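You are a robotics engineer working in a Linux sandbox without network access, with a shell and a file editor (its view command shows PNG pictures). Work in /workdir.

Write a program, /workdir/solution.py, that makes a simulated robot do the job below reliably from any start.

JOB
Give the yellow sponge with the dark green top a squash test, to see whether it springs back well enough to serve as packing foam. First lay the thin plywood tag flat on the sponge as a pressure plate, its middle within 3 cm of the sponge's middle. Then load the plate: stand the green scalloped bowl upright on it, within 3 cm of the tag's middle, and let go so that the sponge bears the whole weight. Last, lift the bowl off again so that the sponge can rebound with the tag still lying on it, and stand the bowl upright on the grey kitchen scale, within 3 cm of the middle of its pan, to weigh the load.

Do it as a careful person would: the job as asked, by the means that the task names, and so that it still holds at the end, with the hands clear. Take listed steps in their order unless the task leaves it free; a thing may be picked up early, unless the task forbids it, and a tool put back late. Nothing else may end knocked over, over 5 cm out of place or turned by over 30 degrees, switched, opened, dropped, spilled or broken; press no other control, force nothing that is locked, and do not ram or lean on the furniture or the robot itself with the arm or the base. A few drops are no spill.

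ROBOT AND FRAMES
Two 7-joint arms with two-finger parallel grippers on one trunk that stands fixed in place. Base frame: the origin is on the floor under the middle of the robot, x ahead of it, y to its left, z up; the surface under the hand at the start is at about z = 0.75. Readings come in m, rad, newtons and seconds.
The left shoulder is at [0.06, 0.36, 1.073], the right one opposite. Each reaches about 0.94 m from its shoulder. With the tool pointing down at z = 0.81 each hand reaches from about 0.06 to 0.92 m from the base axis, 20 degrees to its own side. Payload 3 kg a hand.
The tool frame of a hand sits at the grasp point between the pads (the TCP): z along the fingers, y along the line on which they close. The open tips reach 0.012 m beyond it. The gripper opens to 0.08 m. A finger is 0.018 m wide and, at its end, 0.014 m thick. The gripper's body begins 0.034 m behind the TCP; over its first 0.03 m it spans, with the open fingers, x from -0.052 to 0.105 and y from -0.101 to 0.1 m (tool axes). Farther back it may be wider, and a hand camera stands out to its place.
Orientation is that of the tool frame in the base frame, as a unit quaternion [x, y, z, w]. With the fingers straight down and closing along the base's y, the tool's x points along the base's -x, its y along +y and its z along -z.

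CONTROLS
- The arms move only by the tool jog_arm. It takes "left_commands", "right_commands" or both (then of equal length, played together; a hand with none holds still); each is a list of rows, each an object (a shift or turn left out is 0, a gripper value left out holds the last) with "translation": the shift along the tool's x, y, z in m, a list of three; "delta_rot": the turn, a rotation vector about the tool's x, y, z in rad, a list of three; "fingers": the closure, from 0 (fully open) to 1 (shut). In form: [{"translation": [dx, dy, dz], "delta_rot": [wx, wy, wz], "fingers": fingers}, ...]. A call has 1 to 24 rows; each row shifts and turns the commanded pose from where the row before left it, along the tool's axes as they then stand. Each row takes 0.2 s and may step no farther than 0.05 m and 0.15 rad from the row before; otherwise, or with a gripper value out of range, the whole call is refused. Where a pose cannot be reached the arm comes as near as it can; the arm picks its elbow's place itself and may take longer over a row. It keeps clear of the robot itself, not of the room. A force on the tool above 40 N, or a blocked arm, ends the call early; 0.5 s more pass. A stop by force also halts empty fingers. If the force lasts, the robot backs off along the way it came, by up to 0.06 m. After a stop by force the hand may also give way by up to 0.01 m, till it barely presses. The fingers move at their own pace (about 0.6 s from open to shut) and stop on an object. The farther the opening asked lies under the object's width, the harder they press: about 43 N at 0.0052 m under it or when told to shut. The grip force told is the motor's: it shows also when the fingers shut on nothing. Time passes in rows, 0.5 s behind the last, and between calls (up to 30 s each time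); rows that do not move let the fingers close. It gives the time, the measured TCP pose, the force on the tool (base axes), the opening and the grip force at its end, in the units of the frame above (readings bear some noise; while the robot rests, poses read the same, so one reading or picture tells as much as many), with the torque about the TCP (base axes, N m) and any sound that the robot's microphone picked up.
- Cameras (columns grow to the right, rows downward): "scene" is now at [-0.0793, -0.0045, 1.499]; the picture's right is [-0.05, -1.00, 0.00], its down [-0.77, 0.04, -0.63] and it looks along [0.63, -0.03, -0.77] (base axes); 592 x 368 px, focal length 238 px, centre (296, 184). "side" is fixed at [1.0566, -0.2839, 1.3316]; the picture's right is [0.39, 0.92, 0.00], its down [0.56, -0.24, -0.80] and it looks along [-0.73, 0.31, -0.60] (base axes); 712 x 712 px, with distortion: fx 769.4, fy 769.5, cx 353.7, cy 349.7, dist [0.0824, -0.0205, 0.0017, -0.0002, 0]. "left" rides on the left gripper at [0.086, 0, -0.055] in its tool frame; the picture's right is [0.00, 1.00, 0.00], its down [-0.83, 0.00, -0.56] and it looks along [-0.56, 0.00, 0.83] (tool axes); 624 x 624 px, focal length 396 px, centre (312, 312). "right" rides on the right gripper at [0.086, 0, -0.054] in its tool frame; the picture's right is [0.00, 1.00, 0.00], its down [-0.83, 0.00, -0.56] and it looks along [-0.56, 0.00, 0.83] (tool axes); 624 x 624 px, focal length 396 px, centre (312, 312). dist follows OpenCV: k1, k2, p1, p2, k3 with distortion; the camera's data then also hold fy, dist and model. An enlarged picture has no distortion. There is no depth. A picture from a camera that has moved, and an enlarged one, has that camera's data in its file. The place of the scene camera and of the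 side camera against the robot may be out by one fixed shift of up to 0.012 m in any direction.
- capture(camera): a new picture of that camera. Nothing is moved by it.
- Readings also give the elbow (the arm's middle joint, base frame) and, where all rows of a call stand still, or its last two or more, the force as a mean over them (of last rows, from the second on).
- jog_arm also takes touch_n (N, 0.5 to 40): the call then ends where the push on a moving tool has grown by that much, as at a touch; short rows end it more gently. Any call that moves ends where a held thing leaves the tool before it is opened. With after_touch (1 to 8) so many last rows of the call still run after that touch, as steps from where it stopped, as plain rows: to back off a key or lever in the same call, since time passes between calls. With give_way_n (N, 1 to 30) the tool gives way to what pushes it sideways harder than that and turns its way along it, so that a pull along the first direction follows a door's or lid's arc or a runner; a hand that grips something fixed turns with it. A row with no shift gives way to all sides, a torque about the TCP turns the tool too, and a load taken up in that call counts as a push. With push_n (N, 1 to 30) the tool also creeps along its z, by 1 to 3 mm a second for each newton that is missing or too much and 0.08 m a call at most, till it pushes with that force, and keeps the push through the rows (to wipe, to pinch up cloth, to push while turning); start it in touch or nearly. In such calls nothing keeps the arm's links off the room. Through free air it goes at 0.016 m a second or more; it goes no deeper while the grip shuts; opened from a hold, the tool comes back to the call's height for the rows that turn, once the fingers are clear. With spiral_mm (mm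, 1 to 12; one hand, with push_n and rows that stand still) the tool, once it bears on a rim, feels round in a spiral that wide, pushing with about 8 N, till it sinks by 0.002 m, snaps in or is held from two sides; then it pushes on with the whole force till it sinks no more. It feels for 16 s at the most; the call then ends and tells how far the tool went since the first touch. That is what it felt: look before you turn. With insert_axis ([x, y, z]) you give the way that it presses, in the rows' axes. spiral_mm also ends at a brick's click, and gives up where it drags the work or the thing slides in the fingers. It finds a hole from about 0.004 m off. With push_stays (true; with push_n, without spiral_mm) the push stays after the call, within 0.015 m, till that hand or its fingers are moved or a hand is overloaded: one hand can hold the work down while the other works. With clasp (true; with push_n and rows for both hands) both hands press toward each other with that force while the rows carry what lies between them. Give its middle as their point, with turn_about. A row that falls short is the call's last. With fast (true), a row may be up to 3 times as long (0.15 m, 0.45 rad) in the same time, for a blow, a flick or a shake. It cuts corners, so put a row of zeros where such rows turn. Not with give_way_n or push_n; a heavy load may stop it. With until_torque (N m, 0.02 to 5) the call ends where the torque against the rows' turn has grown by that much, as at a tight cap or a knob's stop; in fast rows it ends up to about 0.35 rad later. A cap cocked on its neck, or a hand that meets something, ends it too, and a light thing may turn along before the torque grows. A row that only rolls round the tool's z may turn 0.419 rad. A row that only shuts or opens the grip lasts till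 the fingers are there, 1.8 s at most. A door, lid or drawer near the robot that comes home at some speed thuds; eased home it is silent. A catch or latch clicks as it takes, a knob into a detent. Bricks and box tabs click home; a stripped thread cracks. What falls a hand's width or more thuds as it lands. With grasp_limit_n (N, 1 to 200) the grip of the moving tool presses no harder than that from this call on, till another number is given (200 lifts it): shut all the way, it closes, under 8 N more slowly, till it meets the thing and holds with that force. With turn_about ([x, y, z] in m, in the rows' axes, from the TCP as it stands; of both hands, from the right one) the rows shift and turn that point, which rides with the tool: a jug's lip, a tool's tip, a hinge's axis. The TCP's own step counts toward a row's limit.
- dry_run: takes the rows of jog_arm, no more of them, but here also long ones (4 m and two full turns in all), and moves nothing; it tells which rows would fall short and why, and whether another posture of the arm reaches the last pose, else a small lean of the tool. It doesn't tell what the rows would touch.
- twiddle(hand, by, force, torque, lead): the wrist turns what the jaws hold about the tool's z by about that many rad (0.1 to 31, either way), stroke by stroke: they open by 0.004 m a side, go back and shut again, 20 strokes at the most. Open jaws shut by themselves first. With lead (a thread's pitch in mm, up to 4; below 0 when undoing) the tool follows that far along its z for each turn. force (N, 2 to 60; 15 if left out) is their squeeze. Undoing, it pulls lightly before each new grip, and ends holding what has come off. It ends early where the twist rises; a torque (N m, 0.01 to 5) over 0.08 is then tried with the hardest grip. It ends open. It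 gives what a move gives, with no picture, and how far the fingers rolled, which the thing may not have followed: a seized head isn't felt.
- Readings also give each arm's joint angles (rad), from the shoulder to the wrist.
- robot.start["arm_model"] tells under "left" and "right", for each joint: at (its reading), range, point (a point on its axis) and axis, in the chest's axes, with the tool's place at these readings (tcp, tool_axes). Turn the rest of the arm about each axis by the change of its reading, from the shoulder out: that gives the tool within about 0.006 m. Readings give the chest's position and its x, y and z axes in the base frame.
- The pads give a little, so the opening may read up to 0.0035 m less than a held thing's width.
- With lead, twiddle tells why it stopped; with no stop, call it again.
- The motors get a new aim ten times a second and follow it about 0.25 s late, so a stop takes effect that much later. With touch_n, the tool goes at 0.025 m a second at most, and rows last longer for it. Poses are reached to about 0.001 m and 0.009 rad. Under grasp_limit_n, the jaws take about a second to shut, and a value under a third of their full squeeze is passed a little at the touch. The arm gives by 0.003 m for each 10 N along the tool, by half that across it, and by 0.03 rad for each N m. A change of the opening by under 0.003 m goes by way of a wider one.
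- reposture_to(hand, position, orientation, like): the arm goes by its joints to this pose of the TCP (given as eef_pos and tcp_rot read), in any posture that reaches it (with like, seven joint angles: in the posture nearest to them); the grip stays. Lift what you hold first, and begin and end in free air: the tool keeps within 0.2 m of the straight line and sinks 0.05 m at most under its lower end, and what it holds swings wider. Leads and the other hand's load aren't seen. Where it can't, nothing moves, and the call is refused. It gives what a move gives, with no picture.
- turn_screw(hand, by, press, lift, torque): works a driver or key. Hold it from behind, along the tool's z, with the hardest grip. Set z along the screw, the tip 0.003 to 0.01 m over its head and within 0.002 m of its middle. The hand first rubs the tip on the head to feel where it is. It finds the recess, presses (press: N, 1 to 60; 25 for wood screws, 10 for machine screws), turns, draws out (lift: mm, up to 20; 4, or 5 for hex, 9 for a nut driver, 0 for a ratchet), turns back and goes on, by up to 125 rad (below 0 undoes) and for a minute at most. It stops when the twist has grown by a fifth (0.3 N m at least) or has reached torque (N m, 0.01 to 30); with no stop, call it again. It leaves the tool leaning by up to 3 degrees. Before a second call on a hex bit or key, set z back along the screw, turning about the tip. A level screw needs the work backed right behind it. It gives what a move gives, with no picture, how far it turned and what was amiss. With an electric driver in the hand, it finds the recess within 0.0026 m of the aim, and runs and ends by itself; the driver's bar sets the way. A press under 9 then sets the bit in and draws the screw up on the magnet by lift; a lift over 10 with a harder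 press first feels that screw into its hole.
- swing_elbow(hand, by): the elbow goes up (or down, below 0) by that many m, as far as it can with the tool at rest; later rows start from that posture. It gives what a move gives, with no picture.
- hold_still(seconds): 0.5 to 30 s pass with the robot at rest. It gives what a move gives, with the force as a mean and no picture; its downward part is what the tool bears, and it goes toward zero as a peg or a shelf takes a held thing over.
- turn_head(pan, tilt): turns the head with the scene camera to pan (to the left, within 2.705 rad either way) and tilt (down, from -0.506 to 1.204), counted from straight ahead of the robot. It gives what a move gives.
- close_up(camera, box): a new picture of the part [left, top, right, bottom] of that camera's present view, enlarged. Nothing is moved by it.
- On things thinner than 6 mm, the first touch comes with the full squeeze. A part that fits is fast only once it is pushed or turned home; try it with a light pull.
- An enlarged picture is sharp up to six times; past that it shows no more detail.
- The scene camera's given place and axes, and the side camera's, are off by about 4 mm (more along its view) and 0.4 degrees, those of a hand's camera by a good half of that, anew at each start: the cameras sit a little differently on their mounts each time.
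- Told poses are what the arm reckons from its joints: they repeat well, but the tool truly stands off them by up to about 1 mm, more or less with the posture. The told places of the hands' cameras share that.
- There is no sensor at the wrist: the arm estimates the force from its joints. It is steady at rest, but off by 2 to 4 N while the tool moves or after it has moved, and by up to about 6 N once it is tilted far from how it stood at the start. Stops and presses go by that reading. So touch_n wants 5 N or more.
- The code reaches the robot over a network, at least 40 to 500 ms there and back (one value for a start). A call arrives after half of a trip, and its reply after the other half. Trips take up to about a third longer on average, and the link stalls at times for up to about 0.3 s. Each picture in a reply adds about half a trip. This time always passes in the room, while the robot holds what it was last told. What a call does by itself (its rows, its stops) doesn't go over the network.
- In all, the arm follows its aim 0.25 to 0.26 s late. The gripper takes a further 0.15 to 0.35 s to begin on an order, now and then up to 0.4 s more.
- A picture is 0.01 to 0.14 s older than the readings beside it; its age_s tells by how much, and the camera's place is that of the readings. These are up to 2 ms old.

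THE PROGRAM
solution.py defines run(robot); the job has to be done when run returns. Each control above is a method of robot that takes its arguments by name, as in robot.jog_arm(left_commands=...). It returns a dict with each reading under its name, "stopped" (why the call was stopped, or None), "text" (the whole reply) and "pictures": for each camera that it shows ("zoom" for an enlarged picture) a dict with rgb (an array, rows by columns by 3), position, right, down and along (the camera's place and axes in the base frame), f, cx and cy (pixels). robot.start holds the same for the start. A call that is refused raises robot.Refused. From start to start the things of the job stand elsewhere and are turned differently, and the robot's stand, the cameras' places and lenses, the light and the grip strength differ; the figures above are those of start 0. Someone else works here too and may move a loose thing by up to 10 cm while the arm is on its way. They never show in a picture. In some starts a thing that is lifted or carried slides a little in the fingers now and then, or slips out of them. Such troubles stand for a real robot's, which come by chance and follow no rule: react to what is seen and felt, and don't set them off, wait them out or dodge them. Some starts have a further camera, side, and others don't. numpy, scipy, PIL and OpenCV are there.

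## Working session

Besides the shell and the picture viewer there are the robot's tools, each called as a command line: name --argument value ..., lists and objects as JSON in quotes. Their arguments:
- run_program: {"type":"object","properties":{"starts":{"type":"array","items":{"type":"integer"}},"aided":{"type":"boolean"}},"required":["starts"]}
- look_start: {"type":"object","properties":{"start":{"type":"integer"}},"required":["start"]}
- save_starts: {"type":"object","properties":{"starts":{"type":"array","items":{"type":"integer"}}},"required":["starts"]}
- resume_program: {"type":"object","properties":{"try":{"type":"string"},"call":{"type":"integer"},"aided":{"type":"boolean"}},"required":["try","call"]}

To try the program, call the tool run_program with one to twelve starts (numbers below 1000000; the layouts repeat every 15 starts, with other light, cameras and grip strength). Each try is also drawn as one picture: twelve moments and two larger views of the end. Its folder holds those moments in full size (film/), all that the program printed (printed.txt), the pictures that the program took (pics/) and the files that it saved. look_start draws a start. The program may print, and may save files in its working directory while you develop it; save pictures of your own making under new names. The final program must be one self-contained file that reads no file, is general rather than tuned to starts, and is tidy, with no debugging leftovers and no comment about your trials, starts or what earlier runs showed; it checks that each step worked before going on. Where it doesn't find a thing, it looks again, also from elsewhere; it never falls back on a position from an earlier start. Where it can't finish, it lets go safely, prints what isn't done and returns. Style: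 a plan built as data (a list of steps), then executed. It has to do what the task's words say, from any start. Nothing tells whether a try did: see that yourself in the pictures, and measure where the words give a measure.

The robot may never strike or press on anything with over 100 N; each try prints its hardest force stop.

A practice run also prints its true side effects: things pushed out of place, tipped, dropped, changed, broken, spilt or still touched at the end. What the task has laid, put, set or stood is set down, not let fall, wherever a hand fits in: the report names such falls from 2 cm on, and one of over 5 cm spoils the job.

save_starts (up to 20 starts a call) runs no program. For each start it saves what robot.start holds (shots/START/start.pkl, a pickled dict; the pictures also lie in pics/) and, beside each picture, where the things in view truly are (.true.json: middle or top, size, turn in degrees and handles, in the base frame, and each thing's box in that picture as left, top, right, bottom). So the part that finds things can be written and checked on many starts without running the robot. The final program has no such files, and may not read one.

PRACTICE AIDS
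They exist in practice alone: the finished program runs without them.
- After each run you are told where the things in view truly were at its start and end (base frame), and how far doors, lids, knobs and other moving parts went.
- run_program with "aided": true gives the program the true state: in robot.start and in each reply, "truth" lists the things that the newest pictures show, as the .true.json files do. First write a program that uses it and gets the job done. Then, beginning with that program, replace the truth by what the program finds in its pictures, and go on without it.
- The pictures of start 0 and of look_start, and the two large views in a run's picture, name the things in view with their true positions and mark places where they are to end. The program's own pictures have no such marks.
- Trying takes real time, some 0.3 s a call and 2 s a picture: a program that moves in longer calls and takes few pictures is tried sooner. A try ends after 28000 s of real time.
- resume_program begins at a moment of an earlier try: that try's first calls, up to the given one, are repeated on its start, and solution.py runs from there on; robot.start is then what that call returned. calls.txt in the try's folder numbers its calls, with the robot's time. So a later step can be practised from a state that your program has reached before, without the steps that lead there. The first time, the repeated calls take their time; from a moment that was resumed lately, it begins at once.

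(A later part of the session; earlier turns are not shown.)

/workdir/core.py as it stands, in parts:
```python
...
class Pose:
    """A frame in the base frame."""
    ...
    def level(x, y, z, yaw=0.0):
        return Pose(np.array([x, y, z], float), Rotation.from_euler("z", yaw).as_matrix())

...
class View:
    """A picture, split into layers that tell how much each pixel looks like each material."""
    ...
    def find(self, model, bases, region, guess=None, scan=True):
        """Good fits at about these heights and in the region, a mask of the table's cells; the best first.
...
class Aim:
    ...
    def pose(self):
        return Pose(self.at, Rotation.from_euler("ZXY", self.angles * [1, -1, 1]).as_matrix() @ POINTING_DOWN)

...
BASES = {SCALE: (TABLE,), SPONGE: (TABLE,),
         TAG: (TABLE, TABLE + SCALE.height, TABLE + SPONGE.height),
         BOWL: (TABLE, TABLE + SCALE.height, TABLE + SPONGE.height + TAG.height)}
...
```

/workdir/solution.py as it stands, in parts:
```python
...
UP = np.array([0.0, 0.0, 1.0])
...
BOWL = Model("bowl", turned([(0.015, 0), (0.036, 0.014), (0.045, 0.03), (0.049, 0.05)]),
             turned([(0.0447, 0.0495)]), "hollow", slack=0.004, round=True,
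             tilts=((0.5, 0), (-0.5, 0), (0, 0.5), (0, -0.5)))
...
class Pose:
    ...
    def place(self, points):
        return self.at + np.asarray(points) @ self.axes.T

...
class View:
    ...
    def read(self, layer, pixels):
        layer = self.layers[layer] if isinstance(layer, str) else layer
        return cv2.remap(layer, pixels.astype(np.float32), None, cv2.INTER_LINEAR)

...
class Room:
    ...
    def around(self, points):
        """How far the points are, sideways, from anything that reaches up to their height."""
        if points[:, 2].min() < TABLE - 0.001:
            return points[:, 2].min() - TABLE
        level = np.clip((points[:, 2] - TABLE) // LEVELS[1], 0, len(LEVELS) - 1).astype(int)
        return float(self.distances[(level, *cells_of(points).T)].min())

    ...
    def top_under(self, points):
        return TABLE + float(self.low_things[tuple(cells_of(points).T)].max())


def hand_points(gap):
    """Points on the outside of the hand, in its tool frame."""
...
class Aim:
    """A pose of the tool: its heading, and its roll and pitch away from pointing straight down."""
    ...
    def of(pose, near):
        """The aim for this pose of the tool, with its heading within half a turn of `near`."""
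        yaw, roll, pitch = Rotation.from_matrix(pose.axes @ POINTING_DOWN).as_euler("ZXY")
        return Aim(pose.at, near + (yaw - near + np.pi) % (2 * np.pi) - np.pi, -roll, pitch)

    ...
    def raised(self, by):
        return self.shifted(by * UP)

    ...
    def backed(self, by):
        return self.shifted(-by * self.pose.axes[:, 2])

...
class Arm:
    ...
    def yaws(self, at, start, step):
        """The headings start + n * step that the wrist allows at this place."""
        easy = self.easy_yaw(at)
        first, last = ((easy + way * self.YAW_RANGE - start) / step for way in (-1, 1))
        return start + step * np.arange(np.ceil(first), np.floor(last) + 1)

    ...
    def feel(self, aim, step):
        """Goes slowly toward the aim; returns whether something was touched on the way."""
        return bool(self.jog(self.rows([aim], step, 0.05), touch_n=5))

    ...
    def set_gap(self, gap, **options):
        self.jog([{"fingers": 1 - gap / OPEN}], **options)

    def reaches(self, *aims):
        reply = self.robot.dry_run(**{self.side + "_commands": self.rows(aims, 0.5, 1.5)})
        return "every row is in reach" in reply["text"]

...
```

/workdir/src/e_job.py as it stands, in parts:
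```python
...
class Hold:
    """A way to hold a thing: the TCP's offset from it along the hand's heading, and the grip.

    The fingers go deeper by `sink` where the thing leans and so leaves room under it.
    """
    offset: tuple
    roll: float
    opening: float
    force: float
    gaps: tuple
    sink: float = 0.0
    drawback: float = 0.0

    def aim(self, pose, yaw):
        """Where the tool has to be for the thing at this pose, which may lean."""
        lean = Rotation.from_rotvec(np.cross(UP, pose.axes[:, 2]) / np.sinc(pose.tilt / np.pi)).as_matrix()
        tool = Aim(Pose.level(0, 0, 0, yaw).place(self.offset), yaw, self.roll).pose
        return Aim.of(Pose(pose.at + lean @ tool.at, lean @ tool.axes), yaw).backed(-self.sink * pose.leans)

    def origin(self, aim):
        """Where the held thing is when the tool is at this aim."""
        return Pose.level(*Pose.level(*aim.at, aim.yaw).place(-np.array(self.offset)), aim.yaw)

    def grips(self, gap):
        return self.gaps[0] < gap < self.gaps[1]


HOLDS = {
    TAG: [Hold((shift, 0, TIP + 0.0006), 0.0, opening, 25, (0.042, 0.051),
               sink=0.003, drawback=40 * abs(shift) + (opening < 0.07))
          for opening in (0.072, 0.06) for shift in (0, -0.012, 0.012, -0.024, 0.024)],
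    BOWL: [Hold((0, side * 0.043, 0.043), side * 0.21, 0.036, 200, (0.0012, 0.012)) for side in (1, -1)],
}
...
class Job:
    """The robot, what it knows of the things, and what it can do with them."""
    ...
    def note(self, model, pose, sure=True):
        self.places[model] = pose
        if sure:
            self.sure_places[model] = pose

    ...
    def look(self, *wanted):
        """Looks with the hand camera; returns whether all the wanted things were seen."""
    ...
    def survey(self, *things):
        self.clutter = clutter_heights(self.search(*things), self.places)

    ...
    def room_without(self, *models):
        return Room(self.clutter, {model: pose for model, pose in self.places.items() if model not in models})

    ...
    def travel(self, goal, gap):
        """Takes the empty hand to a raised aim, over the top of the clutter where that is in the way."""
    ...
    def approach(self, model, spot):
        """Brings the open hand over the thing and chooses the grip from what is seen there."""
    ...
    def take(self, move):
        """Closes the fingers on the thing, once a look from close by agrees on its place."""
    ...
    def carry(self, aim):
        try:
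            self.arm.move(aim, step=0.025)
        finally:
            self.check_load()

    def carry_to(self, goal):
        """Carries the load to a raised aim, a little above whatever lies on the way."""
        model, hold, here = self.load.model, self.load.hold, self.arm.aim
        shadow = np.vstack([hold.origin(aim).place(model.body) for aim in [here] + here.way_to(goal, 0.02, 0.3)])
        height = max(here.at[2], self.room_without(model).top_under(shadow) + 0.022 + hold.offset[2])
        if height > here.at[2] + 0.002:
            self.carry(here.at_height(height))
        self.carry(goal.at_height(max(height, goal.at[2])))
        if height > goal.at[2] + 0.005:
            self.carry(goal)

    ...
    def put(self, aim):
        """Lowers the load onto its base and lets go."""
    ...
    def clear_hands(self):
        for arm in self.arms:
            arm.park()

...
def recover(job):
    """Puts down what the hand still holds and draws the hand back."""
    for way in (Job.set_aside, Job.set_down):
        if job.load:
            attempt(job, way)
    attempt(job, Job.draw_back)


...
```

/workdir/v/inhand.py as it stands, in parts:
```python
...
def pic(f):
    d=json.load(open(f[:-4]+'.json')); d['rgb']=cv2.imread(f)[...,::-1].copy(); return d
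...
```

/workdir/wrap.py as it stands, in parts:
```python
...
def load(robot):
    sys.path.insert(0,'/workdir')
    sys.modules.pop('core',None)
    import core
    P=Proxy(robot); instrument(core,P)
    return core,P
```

```bash
cd /workdir && ls runs/023_start416 runs/023_start416/pics runs/023_start416/film | head -100; cat runs/023_start416/printed.txt; cat runs/023_start416/calls.txt | head -80
```

```text
runs/023_start416:
calls.txt
film
film.png
pics
printed.txt
solution.py

runs/023_start416/film:
00_0s.png
01_17s.png
02_39s.png
03_82s.png
04_102s.png
05_123s.png
06_155s.png
07_182s.png
08_220s.png
09_292s.png
10_330s.png
11_376s.png

runs/023_start416/pics:
000_left.json
000_left.png
000_right.json
000_right.png
000_scene.json
000_scene.png
000_side.json
000_side.png
005_scene.json
005_scene.png
006_zoom.json
006_zoom.png
010_left.json
010_left.png
013_left.json
013_left.png
023_left.json
023_left.png
029_left.json
029_left.png
033_left.json
033_left.png
036_left.json
036_left.png
044_left.json
044_left.png
051_left.json
051_left.png
054_left.json
054_left.png
057_left.json
057_left.png
060_left.json
060_left.png
071_left.json
071_left.png
092_scene.json
092_scene.png
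093_zoom.json
093_zoom.png
095_left.json
095_left.png
098_left.json
098_left.png
100_left.json
100_left.png
103_left.json
103_left.png
106_left.json
106_left.png
127_scene.json
127_scene.png
128_zoom.json
128_zoom.png
130_left.json
130_left.png
133_left.json
133_left.png
136_left.json
136_left.png
156_scene.json
156_scene.png
157_zoom.json
157_zoom.png
159_left.json
159_left.png
161_left.json
161_left.png
164_left.json
164_left.png
166_left.json
166_left.png
169_left.json
169_left.png
190_scene.json
190_scene.png
191_zoom.json
done: find the four things
done: lay the tag on the sponge
done: stand the bowl on the tag
done: let the sponge bear the bowl
setback: the bowl slipped out of the fingers
setback: no arm reaches both the bowl and its place
setback: no arm reaches both the bowl and its place
setback: no arm reaches both the bowl and its place
setback: no arm reaches both the bowl and its place
setback: no arm reaches both the bowl and its place
setback: no arm reaches both the bowl and its place
setback: no arm reaches both the bowl and its place
setback: no arm reaches both the bowl and its place
setback: no arm reaches both the bowl and its place
setback: no arm reaches both the bowl and its place
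setback: no arm reaches both the bowl and its place
setback: no arm reaches both the bowl and its place
setback: no arm reaches both the bowl and its place
not done: stand the bowl on the scale; see that the tag still lies on the sponge
1 2.3 s jog_arm
2 4.5 s jog_arm
3 5.8 s turn_head
4 5.9 s capture
5 6.1 s close_up
6 7.5 s dry_run
7 11.9 s jog_arm
8 12.0 s capture
9 12.6 s dry_run
10 13.8 s jog_arm
11 13.9 s capture
12 15.3 s jog_arm
13 17.1 s jog_arm
14 19.5 s jog_arm
15 20.3 s jog_arm
16 22.3 s jog_arm
17 23.5 s jog_arm
18 26.6 s jog_arm
19 26.7 s capture
20 28.0 s jog_arm
21 29.8 s jog_arm
22 31.1 s jog_arm
23 32.9 s jog_arm
24 33.0 s capture
25 33.4 s dry_run
26 36.0 s jog_arm
27 36.1 s capture
28 36.5 s dry_run
29 37.8 s jog_arm
30 37.9 s capture
31 39.1 s jog_arm
32 41.3 s jog_arm
33 42.5 s jog_arm
34 43.8 s jog_arm
35 47.2 s jog_arm
36 47.4 s capture
37 48.4 s jog_arm
38 50.4 s jog_arm
39 52.8 s jog_arm
40 54.0 s jog_arm
41 55.9 s jog_arm
42 56.0 s capture
43 59.8 s hold_still
44 59.9 s capture
45 60.2 s dry_run
46 61.6 s jog_arm
47 61.7 s capture
48 62.0 s dry_run
49 63.3 s jog_arm
50 63.4 s capture
51 64.6 s jog_arm
52 66.6 s jog_arm
53 68.0 s jog_arm
54 68.9 s jog_arm
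55 71.3 s jog_arm
56 72.9 s jog_arm
57 73.2 s dry_run
58 74.5 s jog_arm
59 74.7 s capture
60 75.6 s dry_run
61 75.7 s dry_run
62 75.8 s dry_run
63 76.0 s dry_run
64 76.2 s dry_run
65 76.3 s dry_run
66 76.4 s dry_run
67 76.5 s dry_run
68 76.7 s dry_run
69 76.8 s dry_run
70 76.9 s dry_run
71 77.1 s dry_run
72 77.2 s dry_run
73 77.3 s dry_run
74 77.4 s dry_run
75 77.5 s dry_run
76 82.0 s jog_arm
77 82.8 s jog_arm
78 83.9 s turn_head
79 84.0 s capture
80 84.2 s close_up
```

```bash
cd /workdir && cat mont.py v/mid.py dev_solution.py wrap.py lg.sh build.sh drop_solution.py; cat drops.json
```

```text
import sys,cv2,numpy as np,os
def mont(files,out,cols=3,w=600):
    ims=[]
    for f in files:
        im=cv2.imread(f); s=w/max(im.shape[:2]); im=cv2.resize(im,None,fx=s,fy=s,interpolation=cv2.INTER_AREA)
        o=np.zeros((w,w,3),np.uint8); o[:im.shape[0],:im.shape[1]]=im[:w,:w]
        cv2.putText(o,os.path.basename(f)[:-4],(5,20),0,.6,(0,0,255),2); ims.append(o)
    while len(ims)%cols: ims.append(np.zeros((w,w,3),np.uint8))
    cv2.imwrite(out,np.vstack([np.hstack(ims[j:j+cols]) for j in range(0,len(ims),cols)]))
if __name__=='__main__':
    mont(sys.argv[4:],sys.argv[1],int(sys.argv[2]),int(sys.argv[3]))
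import sys,glob,json,cv2,numpy as np
sys.path.insert(0,'/workdir'); sys.path.insert(0,'/workdir/v')
import core as C
from inhand import pic
out=[]
for r in sys.argv[1:]:
    calls=[l.split() for l in open(r+'/calls.txt')]
    shots=[c for c in calls if c[3] in('capture','close_up')]
    files=[f for f in sorted(glob.glob(r+'/pics/*.png')) if not f.split('/')[-1].startswith('000')]
    assert len(shots)==len(files),(r,len(shots),len(files))
    n=[int(c[0]) for c in calls if c[3]=='hold_still'][-1]
    k=[i for i,c in enumerate(shots) if int(c[0])==n+1][0]
    everywhere=np.ones(C.GRID.shape[:2],bool)
    v=C.View(pic(files[k])); b=v.find(C.BOWL,(0.785,),everywhere&(np.linalg.norm(C.GRID-v.eye[:2],axis=2)<0.2))[0]
    bowl=v.settle(C.BOWL,b.pose,0.785)
    tag=None
    for f in files[:k][::-1]:
        if not f.endswith('left.png'): continue
        w=C.View(pic(f)); ms=[m for m in w.find(C.TAG,(0.782,),np.linalg.norm(C.GRID-bowl.at[:2],axis=2)<0.06) if m.clear and m.in_view>0.9]
        if ms: tag=w.settle(C.TAG,ms[0].pose,0.782); break
    print(r[5:],'bowl-tag %.1f mm'%(1000*C.apart(bowl.at,tag.at)),'z %.3f tilt %.0f'%(b.pose.at[2],np.degrees(b.pose.tilt)),end=' | ')
    im=cv2.imread(files[k]); h=im.shape[0]
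    o=cv2.resize(im[int(.1*h):int(.85*h),int(.2*h):int(.95*h)],(180,180),interpolation=cv2.INTER_AREA)
    cv2.putText(o,r.split('start')[1],(3,15),0,.5,(0,0,255),2); out.append(o)
while len(out)%8: out.append(np.zeros((180,180,3),np.uint8))
cv2.imwrite('/tmp/m.png',np.vstack([np.hstack(out[i:i+8]) for i in range(0,len(out),8)]))
import sys; sys.path.insert(0,'/workdir')
import wrap
def run(robot):
    core,P=wrap.load(robot)
    core.run(P)
import sys,pickle,time,builtins,traceback,numpy as np
from scipy.spatial.transform import Rotation as Ro
class Proxy:
    def __init__(s,robot,save=True):
        s.r=robot; s.start=robot.start; s.Refused=robot.Refused; s.f=open('log.txt','w'); s.n=0; s.T={}; s.last=dict(robot.start); s.save=save; s.t=time.process_time(); s.side='left'
    def w(s,*a): s.f.write(' '.join(map(str,a))+'\n'); s.f.flush()
    def __getattr__(s,name):
        fn=getattr(s.r,name)
        def call(**kw):
            cpu=time.process_time()-s.t
            fr=[f.name for f in traceback.extract_stack()[:-1] if f.filename.endswith('core.py') and f.name not in('run','attempt','jog','<genexpr>')]
            rep=fn(**kw); s.n+=1
            if 'left_eef_pos' in rep: s.last=rep
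            for t in rep.get('truth') or []: s.T[t['name']]=t
            if 'right_commands' in kw: s.side='right'
            if 'left_commands' in kw: s.side='left'
            l=s.last; h=s.side; p=np.array(l[h+'_eef_pos']); R=Ro.from_quat(l[h+'_tcp_rot']).as_matrix()
            o=f"{s.n:3d} t={l['time_s']:6.1f} cpu={cpu:.2f} {name[:7]} {'/'.join(fr)} {h[0]}{p.round(4).tolist()} yaw={np.degrees(np.arctan2(-R[1,0],-R[0,0])):.0f} gap={l[h+'_finger_gap']:.4f} Fz={l[h+'_wrist_force'][2]}"
            if name=='dry_run' and 'every row is in reach' not in rep['text']: o+=' DRY:'+rep['text'][:200]
            if name!='dry_run':
              for n in ['plywood gift tag','green scalloped bowl','sponge']:
                t=s.T.get(n)
                if t and 'truth' in rep: o+=f" |{n[-4:]} {t['centre']} {t.get('yaw','')} {t.get('tilt','')}"
            if rep.get('stopped'): o+=' STOP:'+rep['stopped'][:110]
            if rep.get('heard'): o+=' HEARD:'+str(rep['heard'])
            s.w(o)
            if rep.get('pictures') and s.save:
                d={k:v for k,v in rep.items()}; d['last']={k:v for k,v in l.items() if k not in('pictures','truth','arm_model')}; d['where']=fr
                pickle.dump(d,open(f'{s.n:03d}.pkl','wb'))
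            s.t=time.process_time()
            return rep
        return call
def instrument(core,P):
    loc=core.Job.locate
    NM={'tag':'plywood gift tag','bowl':'green scalloped bowl','sponge':'sponge','scale':'kitchen scale'}
    def locate(job,view,model,anywhere=True):
        ok=loc(job,view,model,anywhere)
        if ok or anywhere:
            o=f'      see {model.name} {ok}'
            if ok:
                p=job.places[model]; o+=f' {p.at.round(4).tolist()} yaw {np.degrees(p.yaw):.0f} tilt {np.degrees(p.tilt):.0f}'
                t=P.T.get(NM[model.name])
                if t: 
                    e=np.hypot(*(p.at[:2]-t['centre'][:2]))*1000; o+=f' err {e:.1f}'+(' BIG' if e>8 and view.eye[2]<1.4 else '')
            P.w(o)
        return ok
    core.Job.locate=locate
    ch=core.Job.choose
    def choose(job,*a,**k):
        m=ch(job,*a,**k); P.w('      choose',m.hold.offset,m.hold.opening,'take %.0f put %.0f room %.3f'%(np.degrees(m.take.yaw),np.degrees(m.put.yaw),m.take.room)+' putroom %.3f'%m.put.room); return m
    core.Job.choose=choose
    sl=core.Job.free_tag
    def slide(job):
        w='push' if job.places[core.TAG].leans else 'slide'
        builtins.print('t=%.0f'%P.last['time_s'],w); P.w('##',w); return sl(job)
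    core.Job.free_tag=slide
    def pr(*a):
        P.w('##',*a)
        if not str(a[0]).startswith('done'): builtins.print('t=%.0f'%P.last['time_s'],' '.join(map(str,a)).replace('setback: the ','')[:60])
    core.print=pr
def load(robot):
    sys.path.insert(0,'/workdir')
    sys.modules.pop('core',None)
    import core
    P=Proxy(robot); instrument(core,P)
    return core,P
#!/bin/bash
# lg.sh run from to [width] ; filters a dev log
awk -v a=$2 -v b=$3 '{ if ($2 ~ /^t=/) n=$1; if (n>=a && n<=b) print }' runs/$1/log.txt | grep -v -e dry_run -e "see scale" -e capture | sed -E 's/ [a-z_\/]*\/([a-z_]+\/[a-z_]+) / \1 /; s/cpu=[0-9.]+ //; s/jog_arm //; s/STOP:.*(changed|limit|left the tool).*/STOP \1/; s/ +/ /g; s/([^0-9])0\.([0-9])/\1.\2/g; s/gap=//; s/t= ?[0-9.]+ //' | sed -E "s/\|${5:-bowl}[^|]*//" | cut -c1-${4:-170}
#!/bin/sh
cd /workdir; cat src/*.py > core.py
import sys; sys.path.insert(0,'/workdir')
import wrap, numpy as np, json, builtins
from dataclasses import replace
def run(robot):
    core,P=wrap.load(robot)
    cfg=json.load(open('/workdir/drops.json'))
    rng=np.random.default_rng([cfg['salt'],int(robot.start['pictures']['scene']['rgb'].sum())])
    todo=[]
    for _ in range(cfg['n']):
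        if rng.random()<0.55: d=[rng.uniform(-.04,.04),rng.choice([-1,1])*rng.uniform(.033,.046)]
        else: d=[rng.choice([-1,1])*rng.uniform(.048,.075),rng.uniform(-.025,.025)]
        todo.append(d+[rng.uniform(.015,.05)])
    bo=core.Job.bring_over
    def bring(job,base):
        if todo:
            dx,dy,dz=todo.pop(0)
            sp=job.spot_on(base); sp=core.Pose.level(*sp.place([dx,dy,dz]),sp.yaw)
            job.carry_to(job.load.hold.aim(sp,job.load.put.yaw))
            job.arm.set_gap(0.06); job.arm.move(job.arm.aim.backed(0.03)); job.arm.set_gap(0)
            t=P.T['plywood gift tag']; builtins.print('DROP %.3f %.3f -> tilt'%(dx,dy),t.get('tilt'),'sponge',P.T['sponge']['centre'])
            job.check_load()
        return bo(job,base)
    core.Job.bring_over=bring
    core.PLAN[:]=[core.FIND,replace(core.LAY,tries=9),core.CLEAR]
    core.run(P)
{"salt":1,"n":3}
```

```bash
cd /workdir && P=runs/023_start416/pics; python mont.py /tmp/m.png 3 480 $P/060_left.png $P/071_left.png $P/093_zoom.png $P/095_left.png $P/098_left.png $P/103_left.png
```

```text
(no output)
```

View /tmp/m.png

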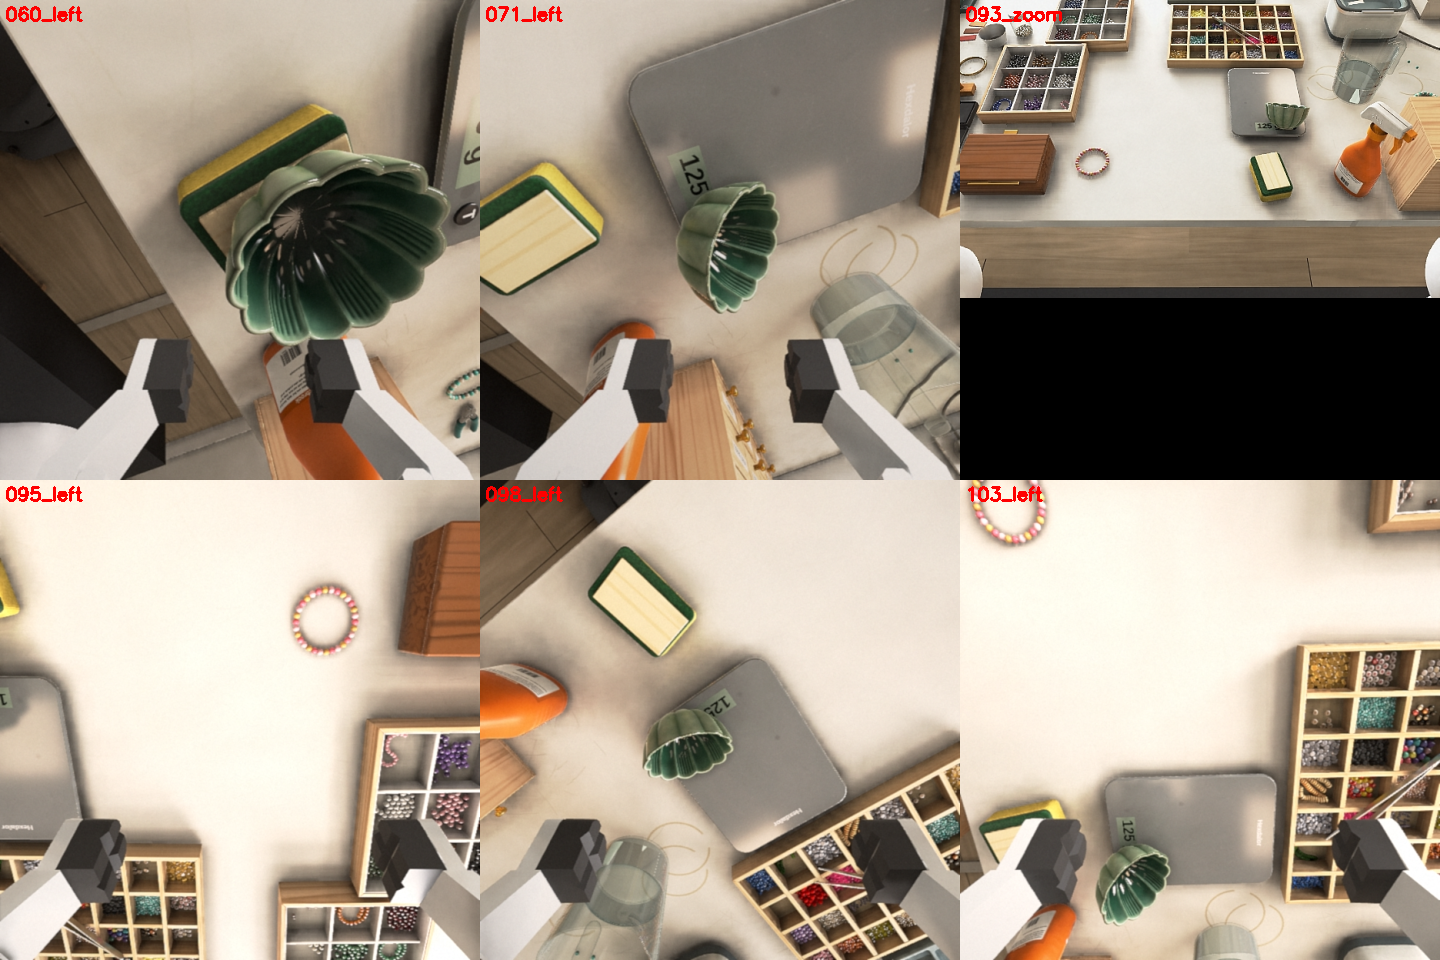

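View /workdir/runs/023_start416/film.png

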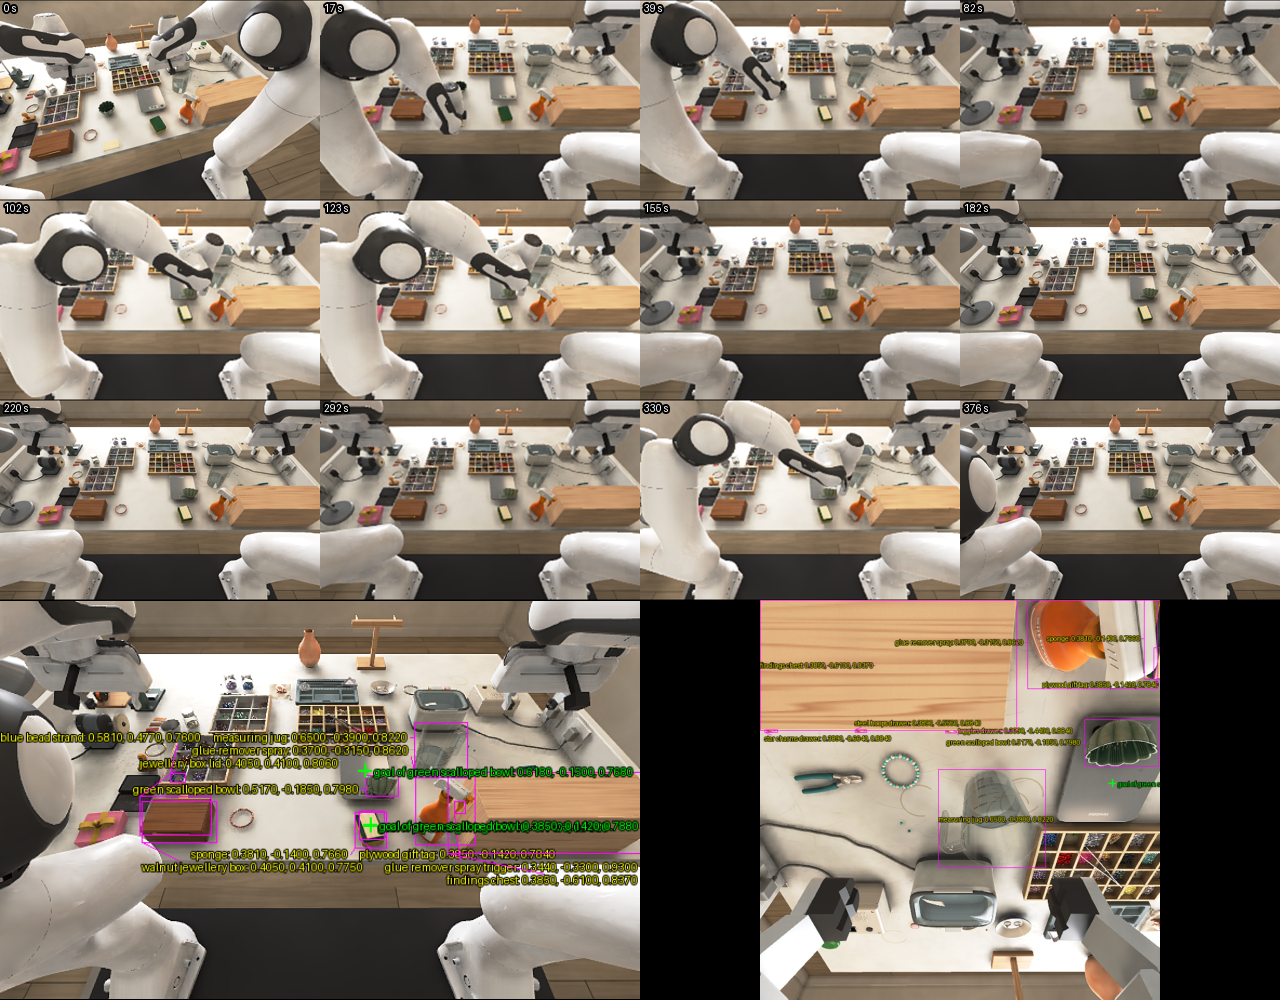

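```bash
cd /workdir && cat v/inhand.py | head -20; cat > /tmp/t.py <<'E'
import sys; sys.path[:0]=['/workdir','/workdir/v']
import core as C, numpy as np, glob
from inhand import pic
reg=np.linalg.norm(C.GRID-[0.517,-0.185],axis=2)<0.135
for f in sorted(glob.glob('runs/023_start416/pics/*.png')):
    n=int(f.split('/')[-1][:3])
    if n<71 or n>140 or 'scene' in f: continue
    v=C.View(pic(f)); ms=v.find(C.BOWL,C.BASES[C.BOWL],reg,C.Pose.level(0.50,-0.17,0.768))
    print(f[-13:],[(m.pose.at.round(3).tolist(),round(np.degrees(m.pose.tilt)),round(np.degrees(np.arctan2(m.pose.axes[1,2],m.pose.axes[0,2]))),round(m.in_view,2),round(m.support,2)) for m in ms[:2]])
E
python /tmp/t.py; python v/mid.py runs/023_start*
```

```text
import sys,glob,json,cv2,numpy as np
sys.path.insert(0,'/workdir')
import core as C
def pic(f):
    d=json.load(open(f[:-4]+'.json')); d['rgb']=cv2.imread(f)[...,::-1].copy(); return d
def held(f):
    im=cv2.imread(f).astype(int); h=im.shape[0]
    p=im[int(.68*h):int(.75*h),int(.44*h):int(.56*h)]
    return (p.mean(2)<90).mean()>0.85
if __name__=='__main__':
    out=[]
    for r in sys.argv[1:]:
        for f in sorted(glob.glob(r+'/pics/*_left.png'))[1:]:
            im=cv2.imread(f).astype(int); h=im.shape[0]
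            p=im[int(.6*h):int(.72*h),int(.7*h):int(.9*h)]
            if held(f) and (p.mean(2)<80).mean()>0.7:
                o=cv2.resize(cv2.imread(f)[int(.3*h):,int(.3*h):],(200,200),interpolation=cv2.INTER_AREA)
                cv2.putText(o,r[-2:]+':'+f.split('/')[-1][:3],(3,15),0,.5,(0,0,255),2); out.append(o); print(f)
    while len(out)%8: out.append(np.zeros((200,200,3),np.uint8))
    cv2.imwrite('/tmp/m.png',np.vstack([np.hstack(out[i:i+8]) for i in range(0,len(out),8)]))
/071_left.png [([0.508, -0.21, 0.755], 37, -9, np.float64(1.0), np.float64(0.88)), ([0.504, -0.189, 0.777], 42, -6, np.float64(1.0), np.float64(0.86))]
/093_zoom.png []
/095_left.png []
/098_left.png []
/100_left.png []
/103_left.png [([0.503, -0.189, 0.777], 42, -9, np.float64(1.0), np.float64(0.9)), ([0.504, -0.183, 0.782], 43, -10, np.float64(1.0), np.float64(0.9))]
/106_left.png [([0.508, -0.185, 0.775], 43, -7, np.float64(1.0), np.float64(0.98))]
/128_zoom.png []
/130_left.png []
/133_left.png [([0.504, -0.18, 0.78], 44, -8, np.float64(1.0), np.float64(0.99)), ([0.504, -0.18, 0.779], 44, -8, np.float64(1.0), np.float64(0.98))]
/136_left.png [([0.509, -0.185, 0.774], 42, -7, np.float64(1.0), np.float64(0.98)), ([0.513, -0.189, 0.768], 41, -6, np.float64(1.0), np.float64(0.94))]
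023_start111 bowl-tag 4.7 mm z 0.784 tilt 0 | 023_start172 bowl-tag 1.1 mm z 0.785 tilt 1 | 023_start233 bowl-tag 3.9 mm z 0.781 tilt 1 | 023_start294 bowl-tag 3.1 mm z 0.790 tilt 2 | 023_start355 bowl-tag 10.6 mm z 0.787 tilt 0 | 023_start416 bowl-tag 7.9 mm z 0.792 tilt 2 | 023_start477 bowl-tag 4.2 mm z 0.783 tilt 0 | 023_start50 bowl-tag 3.1 mm z 0.785 tilt 2 | 023_start538 bowl-tag 17.9 mm z 0.786 tilt 1 | 023_start599 bowl-tag 2.9 mm z 0.786 tilt 2 | 023_start660 bowl-tag 5.1 mm z 0.787 tilt 1 | 023_start721 bowl-tag 1.7 mm z 0.781 tilt 2 | 
```

View /tmp/m.png

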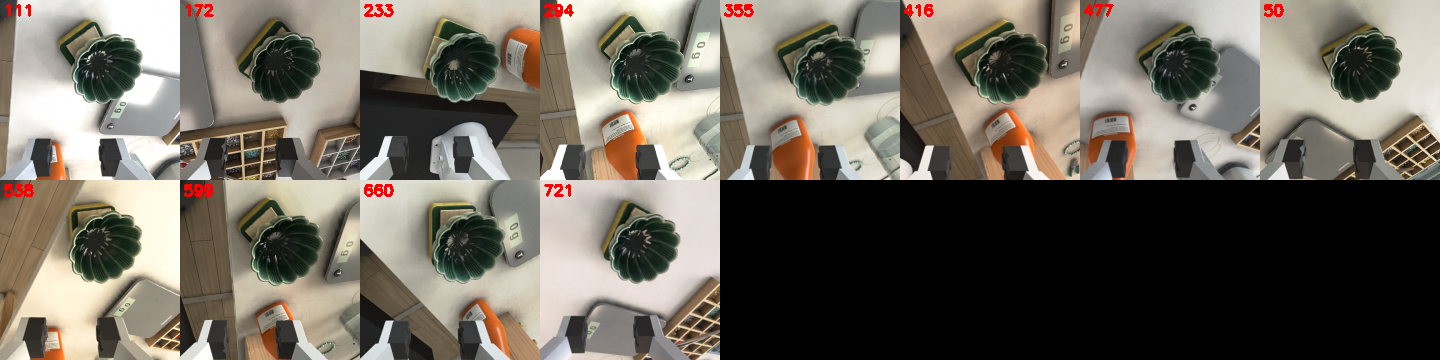

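```bash
cd /workdir && cat runs/023_start538/printed.txt; ls runs/023_start538/pics | grep png | tr '\n' ' '; awk '{printf "%s:%s:%s ", $1,$2,$4}' runs/023_start538/calls.txt; P=runs/023_start538/pics; python mont.py /tmp/m.png 4 360 $(ls $P/*left.png | sed -n 5,16p)
```

```text
done: find the four things
done: lay the tag on the sponge
setback: the fingers didn't get hold of the bowl
done: stand the bowl on the tag
done: let the sponge bear the bowl
done: stand the bowl on the scale
done: see that the tag still lies on the sponge
done: take the hands clear
000_left.png 000_right.png 000_scene.png 000_side.png 005_scene.png 006_zoom.png 010_left.png 013_left.png 023_left.png 029_left.png 032_left.png 035_left.png 045_left.png 048_left.png 051_left.png 059_left.png 066_left.png 069_left.png 072_left.png 075_left.png 083_left.png 090_left.png 093_left.png 1:2.2:jog_arm 2:5.2:jog_arm 3:6.3:turn_head 4:6.4:capture 5:6.5:close_up 6:7.7:dry_run 7:11.9:jog_arm 8:11.9:capture 9:12.4:dry_run 10:13.5:jog_arm 11:13.6:capture 12:14.7:jog_arm 13:16.5:jog_arm 14:19.2:jog_arm 15:20.0:jog_arm 16:21.6:jog_arm 17:22.8:jog_arm 18:24.5:jog_arm 19:24.6:capture 20:25.8:jog_arm 21:27.5:jog_arm 22:28.7:jog_arm 23:30.5:jog_arm 24:30.5:capture 25:30.8:dry_run 26:33.0:jog_arm 27:33.1:capture 28:33.3:dry_run 29:34.5:jog_arm 30:34.6:capture 31:35.7:jog_arm 32:37.6:jog_arm 33:38.8:jog_arm 34:40.2:jog_arm 35:42.4:jog_arm 36:42.5:dry_run 37:43.3:jog_arm 38:43.4:capture 39:43.8:dry_run 40:45.1:jog_arm 41:45.2:capture 42:45.5:dry_run 43:46.8:jog_arm 44:46.8:capture 45:47.9:jog_arm 46:49.9:jog_arm 47:51.2:jog_arm 48:52.4:jog_arm 49:56.0:jog_arm 50:56.0:capture 51:57.7:jog_arm 52:59.7:jog_arm 53:61.9:jog_arm 54:63.1:jog_arm 55:64.8:jog_arm 56:64.9:capture 57:68.6:hold_still 58:68.7:capture 59:68.9:dry_run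 60:69.9:jog_arm 61:70.0:capture 62:70.3:dry_run 63:71.4:jog_arm 64:71.5:capture 65:73.3:jog_arm 66:75.3:jog_arm 67:76.5:jog_arm 68:77.2:jog_arm 69:80.4:jog_arm 70:80.5:capture 71:81.7:jog_arm 72:83.5:jog_arm 73:85.7:jog_arm 74:86.9:jog_arm 75:88.8:jog_arm 76:88.9:capture 77:92.1:jog_arm 78:92.2:capture 79:96.6:jog_arm 
```

View /tmp/m.png

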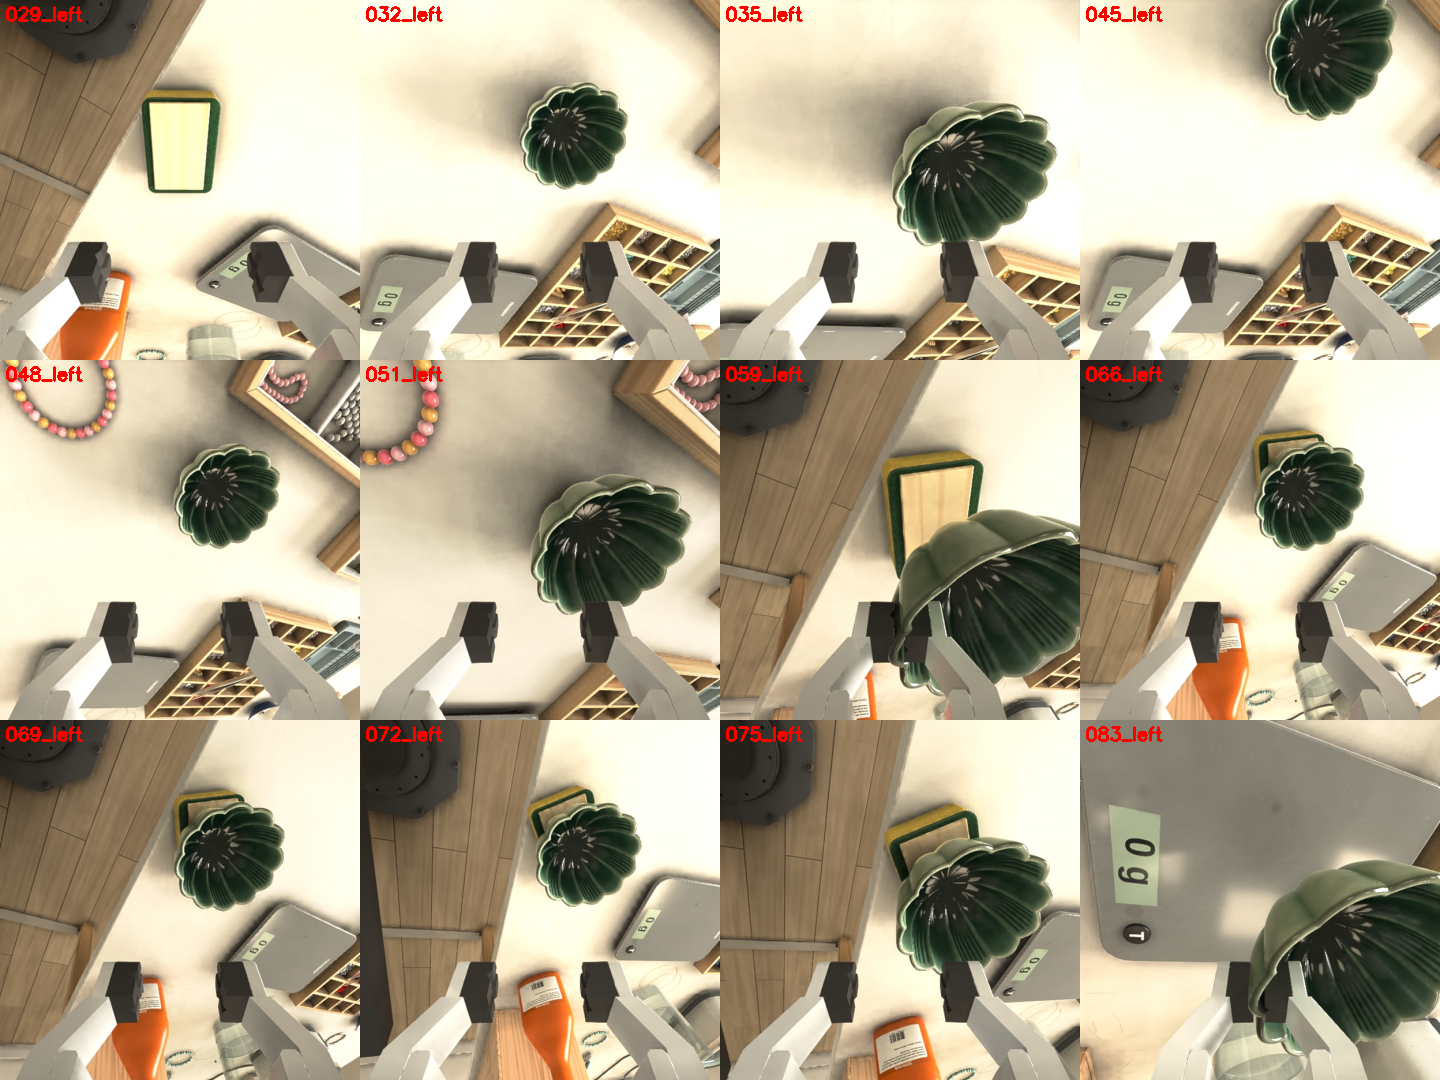

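```bash
cd /workdir && cp -r src src_v4 && cp solution.py solution_v4.py.txt && python - <<'E'
import re
p='src/e_job.py'; s=open(p).read()
old=s[s.index('    The fingers go deeper by `sink`'):s.index('    def grips(self, gap):')]
new='''    Where the thing leans, the fingers go deeper by `sink`, as it leaves room under it, and the hand
    rolls less by up to `give`, as the closing fingers turn the thing that far.
    """
    offset: tuple
    roll: float
    opening: float
    force: float
    gaps: tuple
    sink: float = 0.0
    give: float = 0.0
    drawback: float = 0.0

    def aim(self, pose, yaw):
        """Where the tool has to be for the thing at this pose, which may lean."""
        lean = Rotation.from_rotvec(np.cross(UP, pose.axes[:, 2]) / np.sinc(pose.tilt / np.pi)).as_matrix()
        tool = Aim(Pose.level(0, 0, 0, yaw).place(self.offset), yaw, self.roll).pose
        aim = Aim.of(Pose(pose.at + lean @ tool.at, lean @ tool.axes), yaw).backed(-self.sink * pose.leans)
        limit = max(abs(self.roll), abs(aim.roll) - self.give)
        return replace(aim, roll=np.clip(aim.roll, -limit, limit))

    def origin(self, aim):
        """Where the held thing is when the tool is at this aim."""
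        axes = aim.pose.axes @ Aim(aim.at, 0.0, self.roll).pose.axes.T
        return Pose(aim.at - axes @ self.offset, axes)

'''
s=s.replace(old,new)
s=s.replace('''    BOWL: [Hold((0, side * 0.043, 0.043), side * 0.21, 0.036, 200, (0.0012, 0.012)) for side in (1, -1)],''','''    BOWL: [Hold((0, side * 0.043, 0.043), side * 0.21, 0.036, 200, (0.0012, 0.012), give=0.4)
           for side in (1, -1)],''')
s=s.replace('''        height = max(here.at[2], self.room_without(model).top_under(shadow) + 0.022 + hold.offset[2])
''','''        lowest = hold.origin(here).place(model.body)[:, 2].min()
        height = here.at[2] + max(0.0, self.room_without(model).top_under(shadow) + 0.022 - lowest)
''')
open(p,'w').write(s)
E
./build.sh
cat > tip_solution.py <<'E'
import sys; sys.path.insert(0,'/workdir')
import wrap, numpy as np, json, builtins
from dataclasses import replace
from scipy.spatial.transform import Rotation as Ro
def run(robot):
    C,P=wrap.load(robot)
    cfg=json.load(open('/workdir/tips.json'))
    rng=np.random.default_rng([cfg['salt'],int(robot.start['pictures']['scene']['rgb'].sum())])
    job=C.Job(P); job.survey(C.SCALE,C.SPONGE,C.TAG,C.BOWL)
    home=job.places[C.BOWL]
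    for k in range(cfg['n']):
        for _ in range(6):
            try:
                move=job.approach(C.BOWL,home); job.take(move); break
            except C.Setback as e:
                C.print('setback:',e); C.recover(job)
        else: break
        builtins.print('held, gap',job.arm.gap)
        hold=replace(move.hold,give=0)
        try:
            job.carry_to(hold.aim(home,move.put.yaw).raised(0.05)); job.look()
            t=P.T['green scalloped bowl']; builtins.print(' level hand: tilt',t.get('tilt'),'off',((np.array(t['centre'])-hold.origin(job.arm.aim).place([0,0,.025]))*1000).round())
            for _ in range(20):
                yaw=rng.choice(job.arm.yaws(home.at,0,0.1)); psi=yaw-np.sign(hold.roll)*np.pi/2+rng.uniform(-.5,.5)
                R=Ro.from_rotvec(0.72*np.array([-np.sin(psi),np.cos(psi),0])).as_matrix()
                pose=C.Pose(home.at-0.02*np.array([np.cos(psi),np.sin(psi),0]),R)
                pose=replace(pose,at=pose.at+(C.TABLE+0.004-pose.place(C.BOWL.body)[:,2].min())*C.UP)
                aim=hold.aim(pose,yaw)
                if job.room_without(C.BOWL).around(aim.pose.place(C.hand_points(.04)))>0.01 and job.arm.reaches(aim.raised(.05),aim,aim.backed(.06)): break
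            job.carry(aim.raised(0.05)); job.carry(aim.raised(0.01)); job.arm.feel(aim,0.003)
            job.arm.set_gap(0.04); job.load=None; job.arm.move(aim.backed(0.03),aim.backed(0.05),aim.backed(0.05).raised(0.08))
        except C.Setback as e:
            C.print('setback:',e); C.recover(job); continue
        job.note(C.BOWL,home)
        if cfg['shots']:
            h=C.HOLDS[C.BOWL][k%2]
            for yaw in job.arm.yaws(home.at,rng.uniform(0,1),0.9):
                try:
                    job.travel(h.aim(home,yaw).backed(C.HOVER),0.036); P.capture(camera=job.arm.side)
                except C.Setback as e: C.print('setback:',e)
        P.capture(camera=job.arm.side)
        t=P.T['green scalloped bowl']; builtins.print('TIP psi %.0f'%np.degrees((psi+np.pi)%(2*np.pi)-np.pi),t if k==0 else (t['centre'],t.get('tilt')))
    if job.load: C.recover(job)
    job.clear_hands()
E
echo '{"salt":1,"n":5,"shots":1}' > tips.json; cp tip_solution.py solution.py
```

```text
(no output)
```

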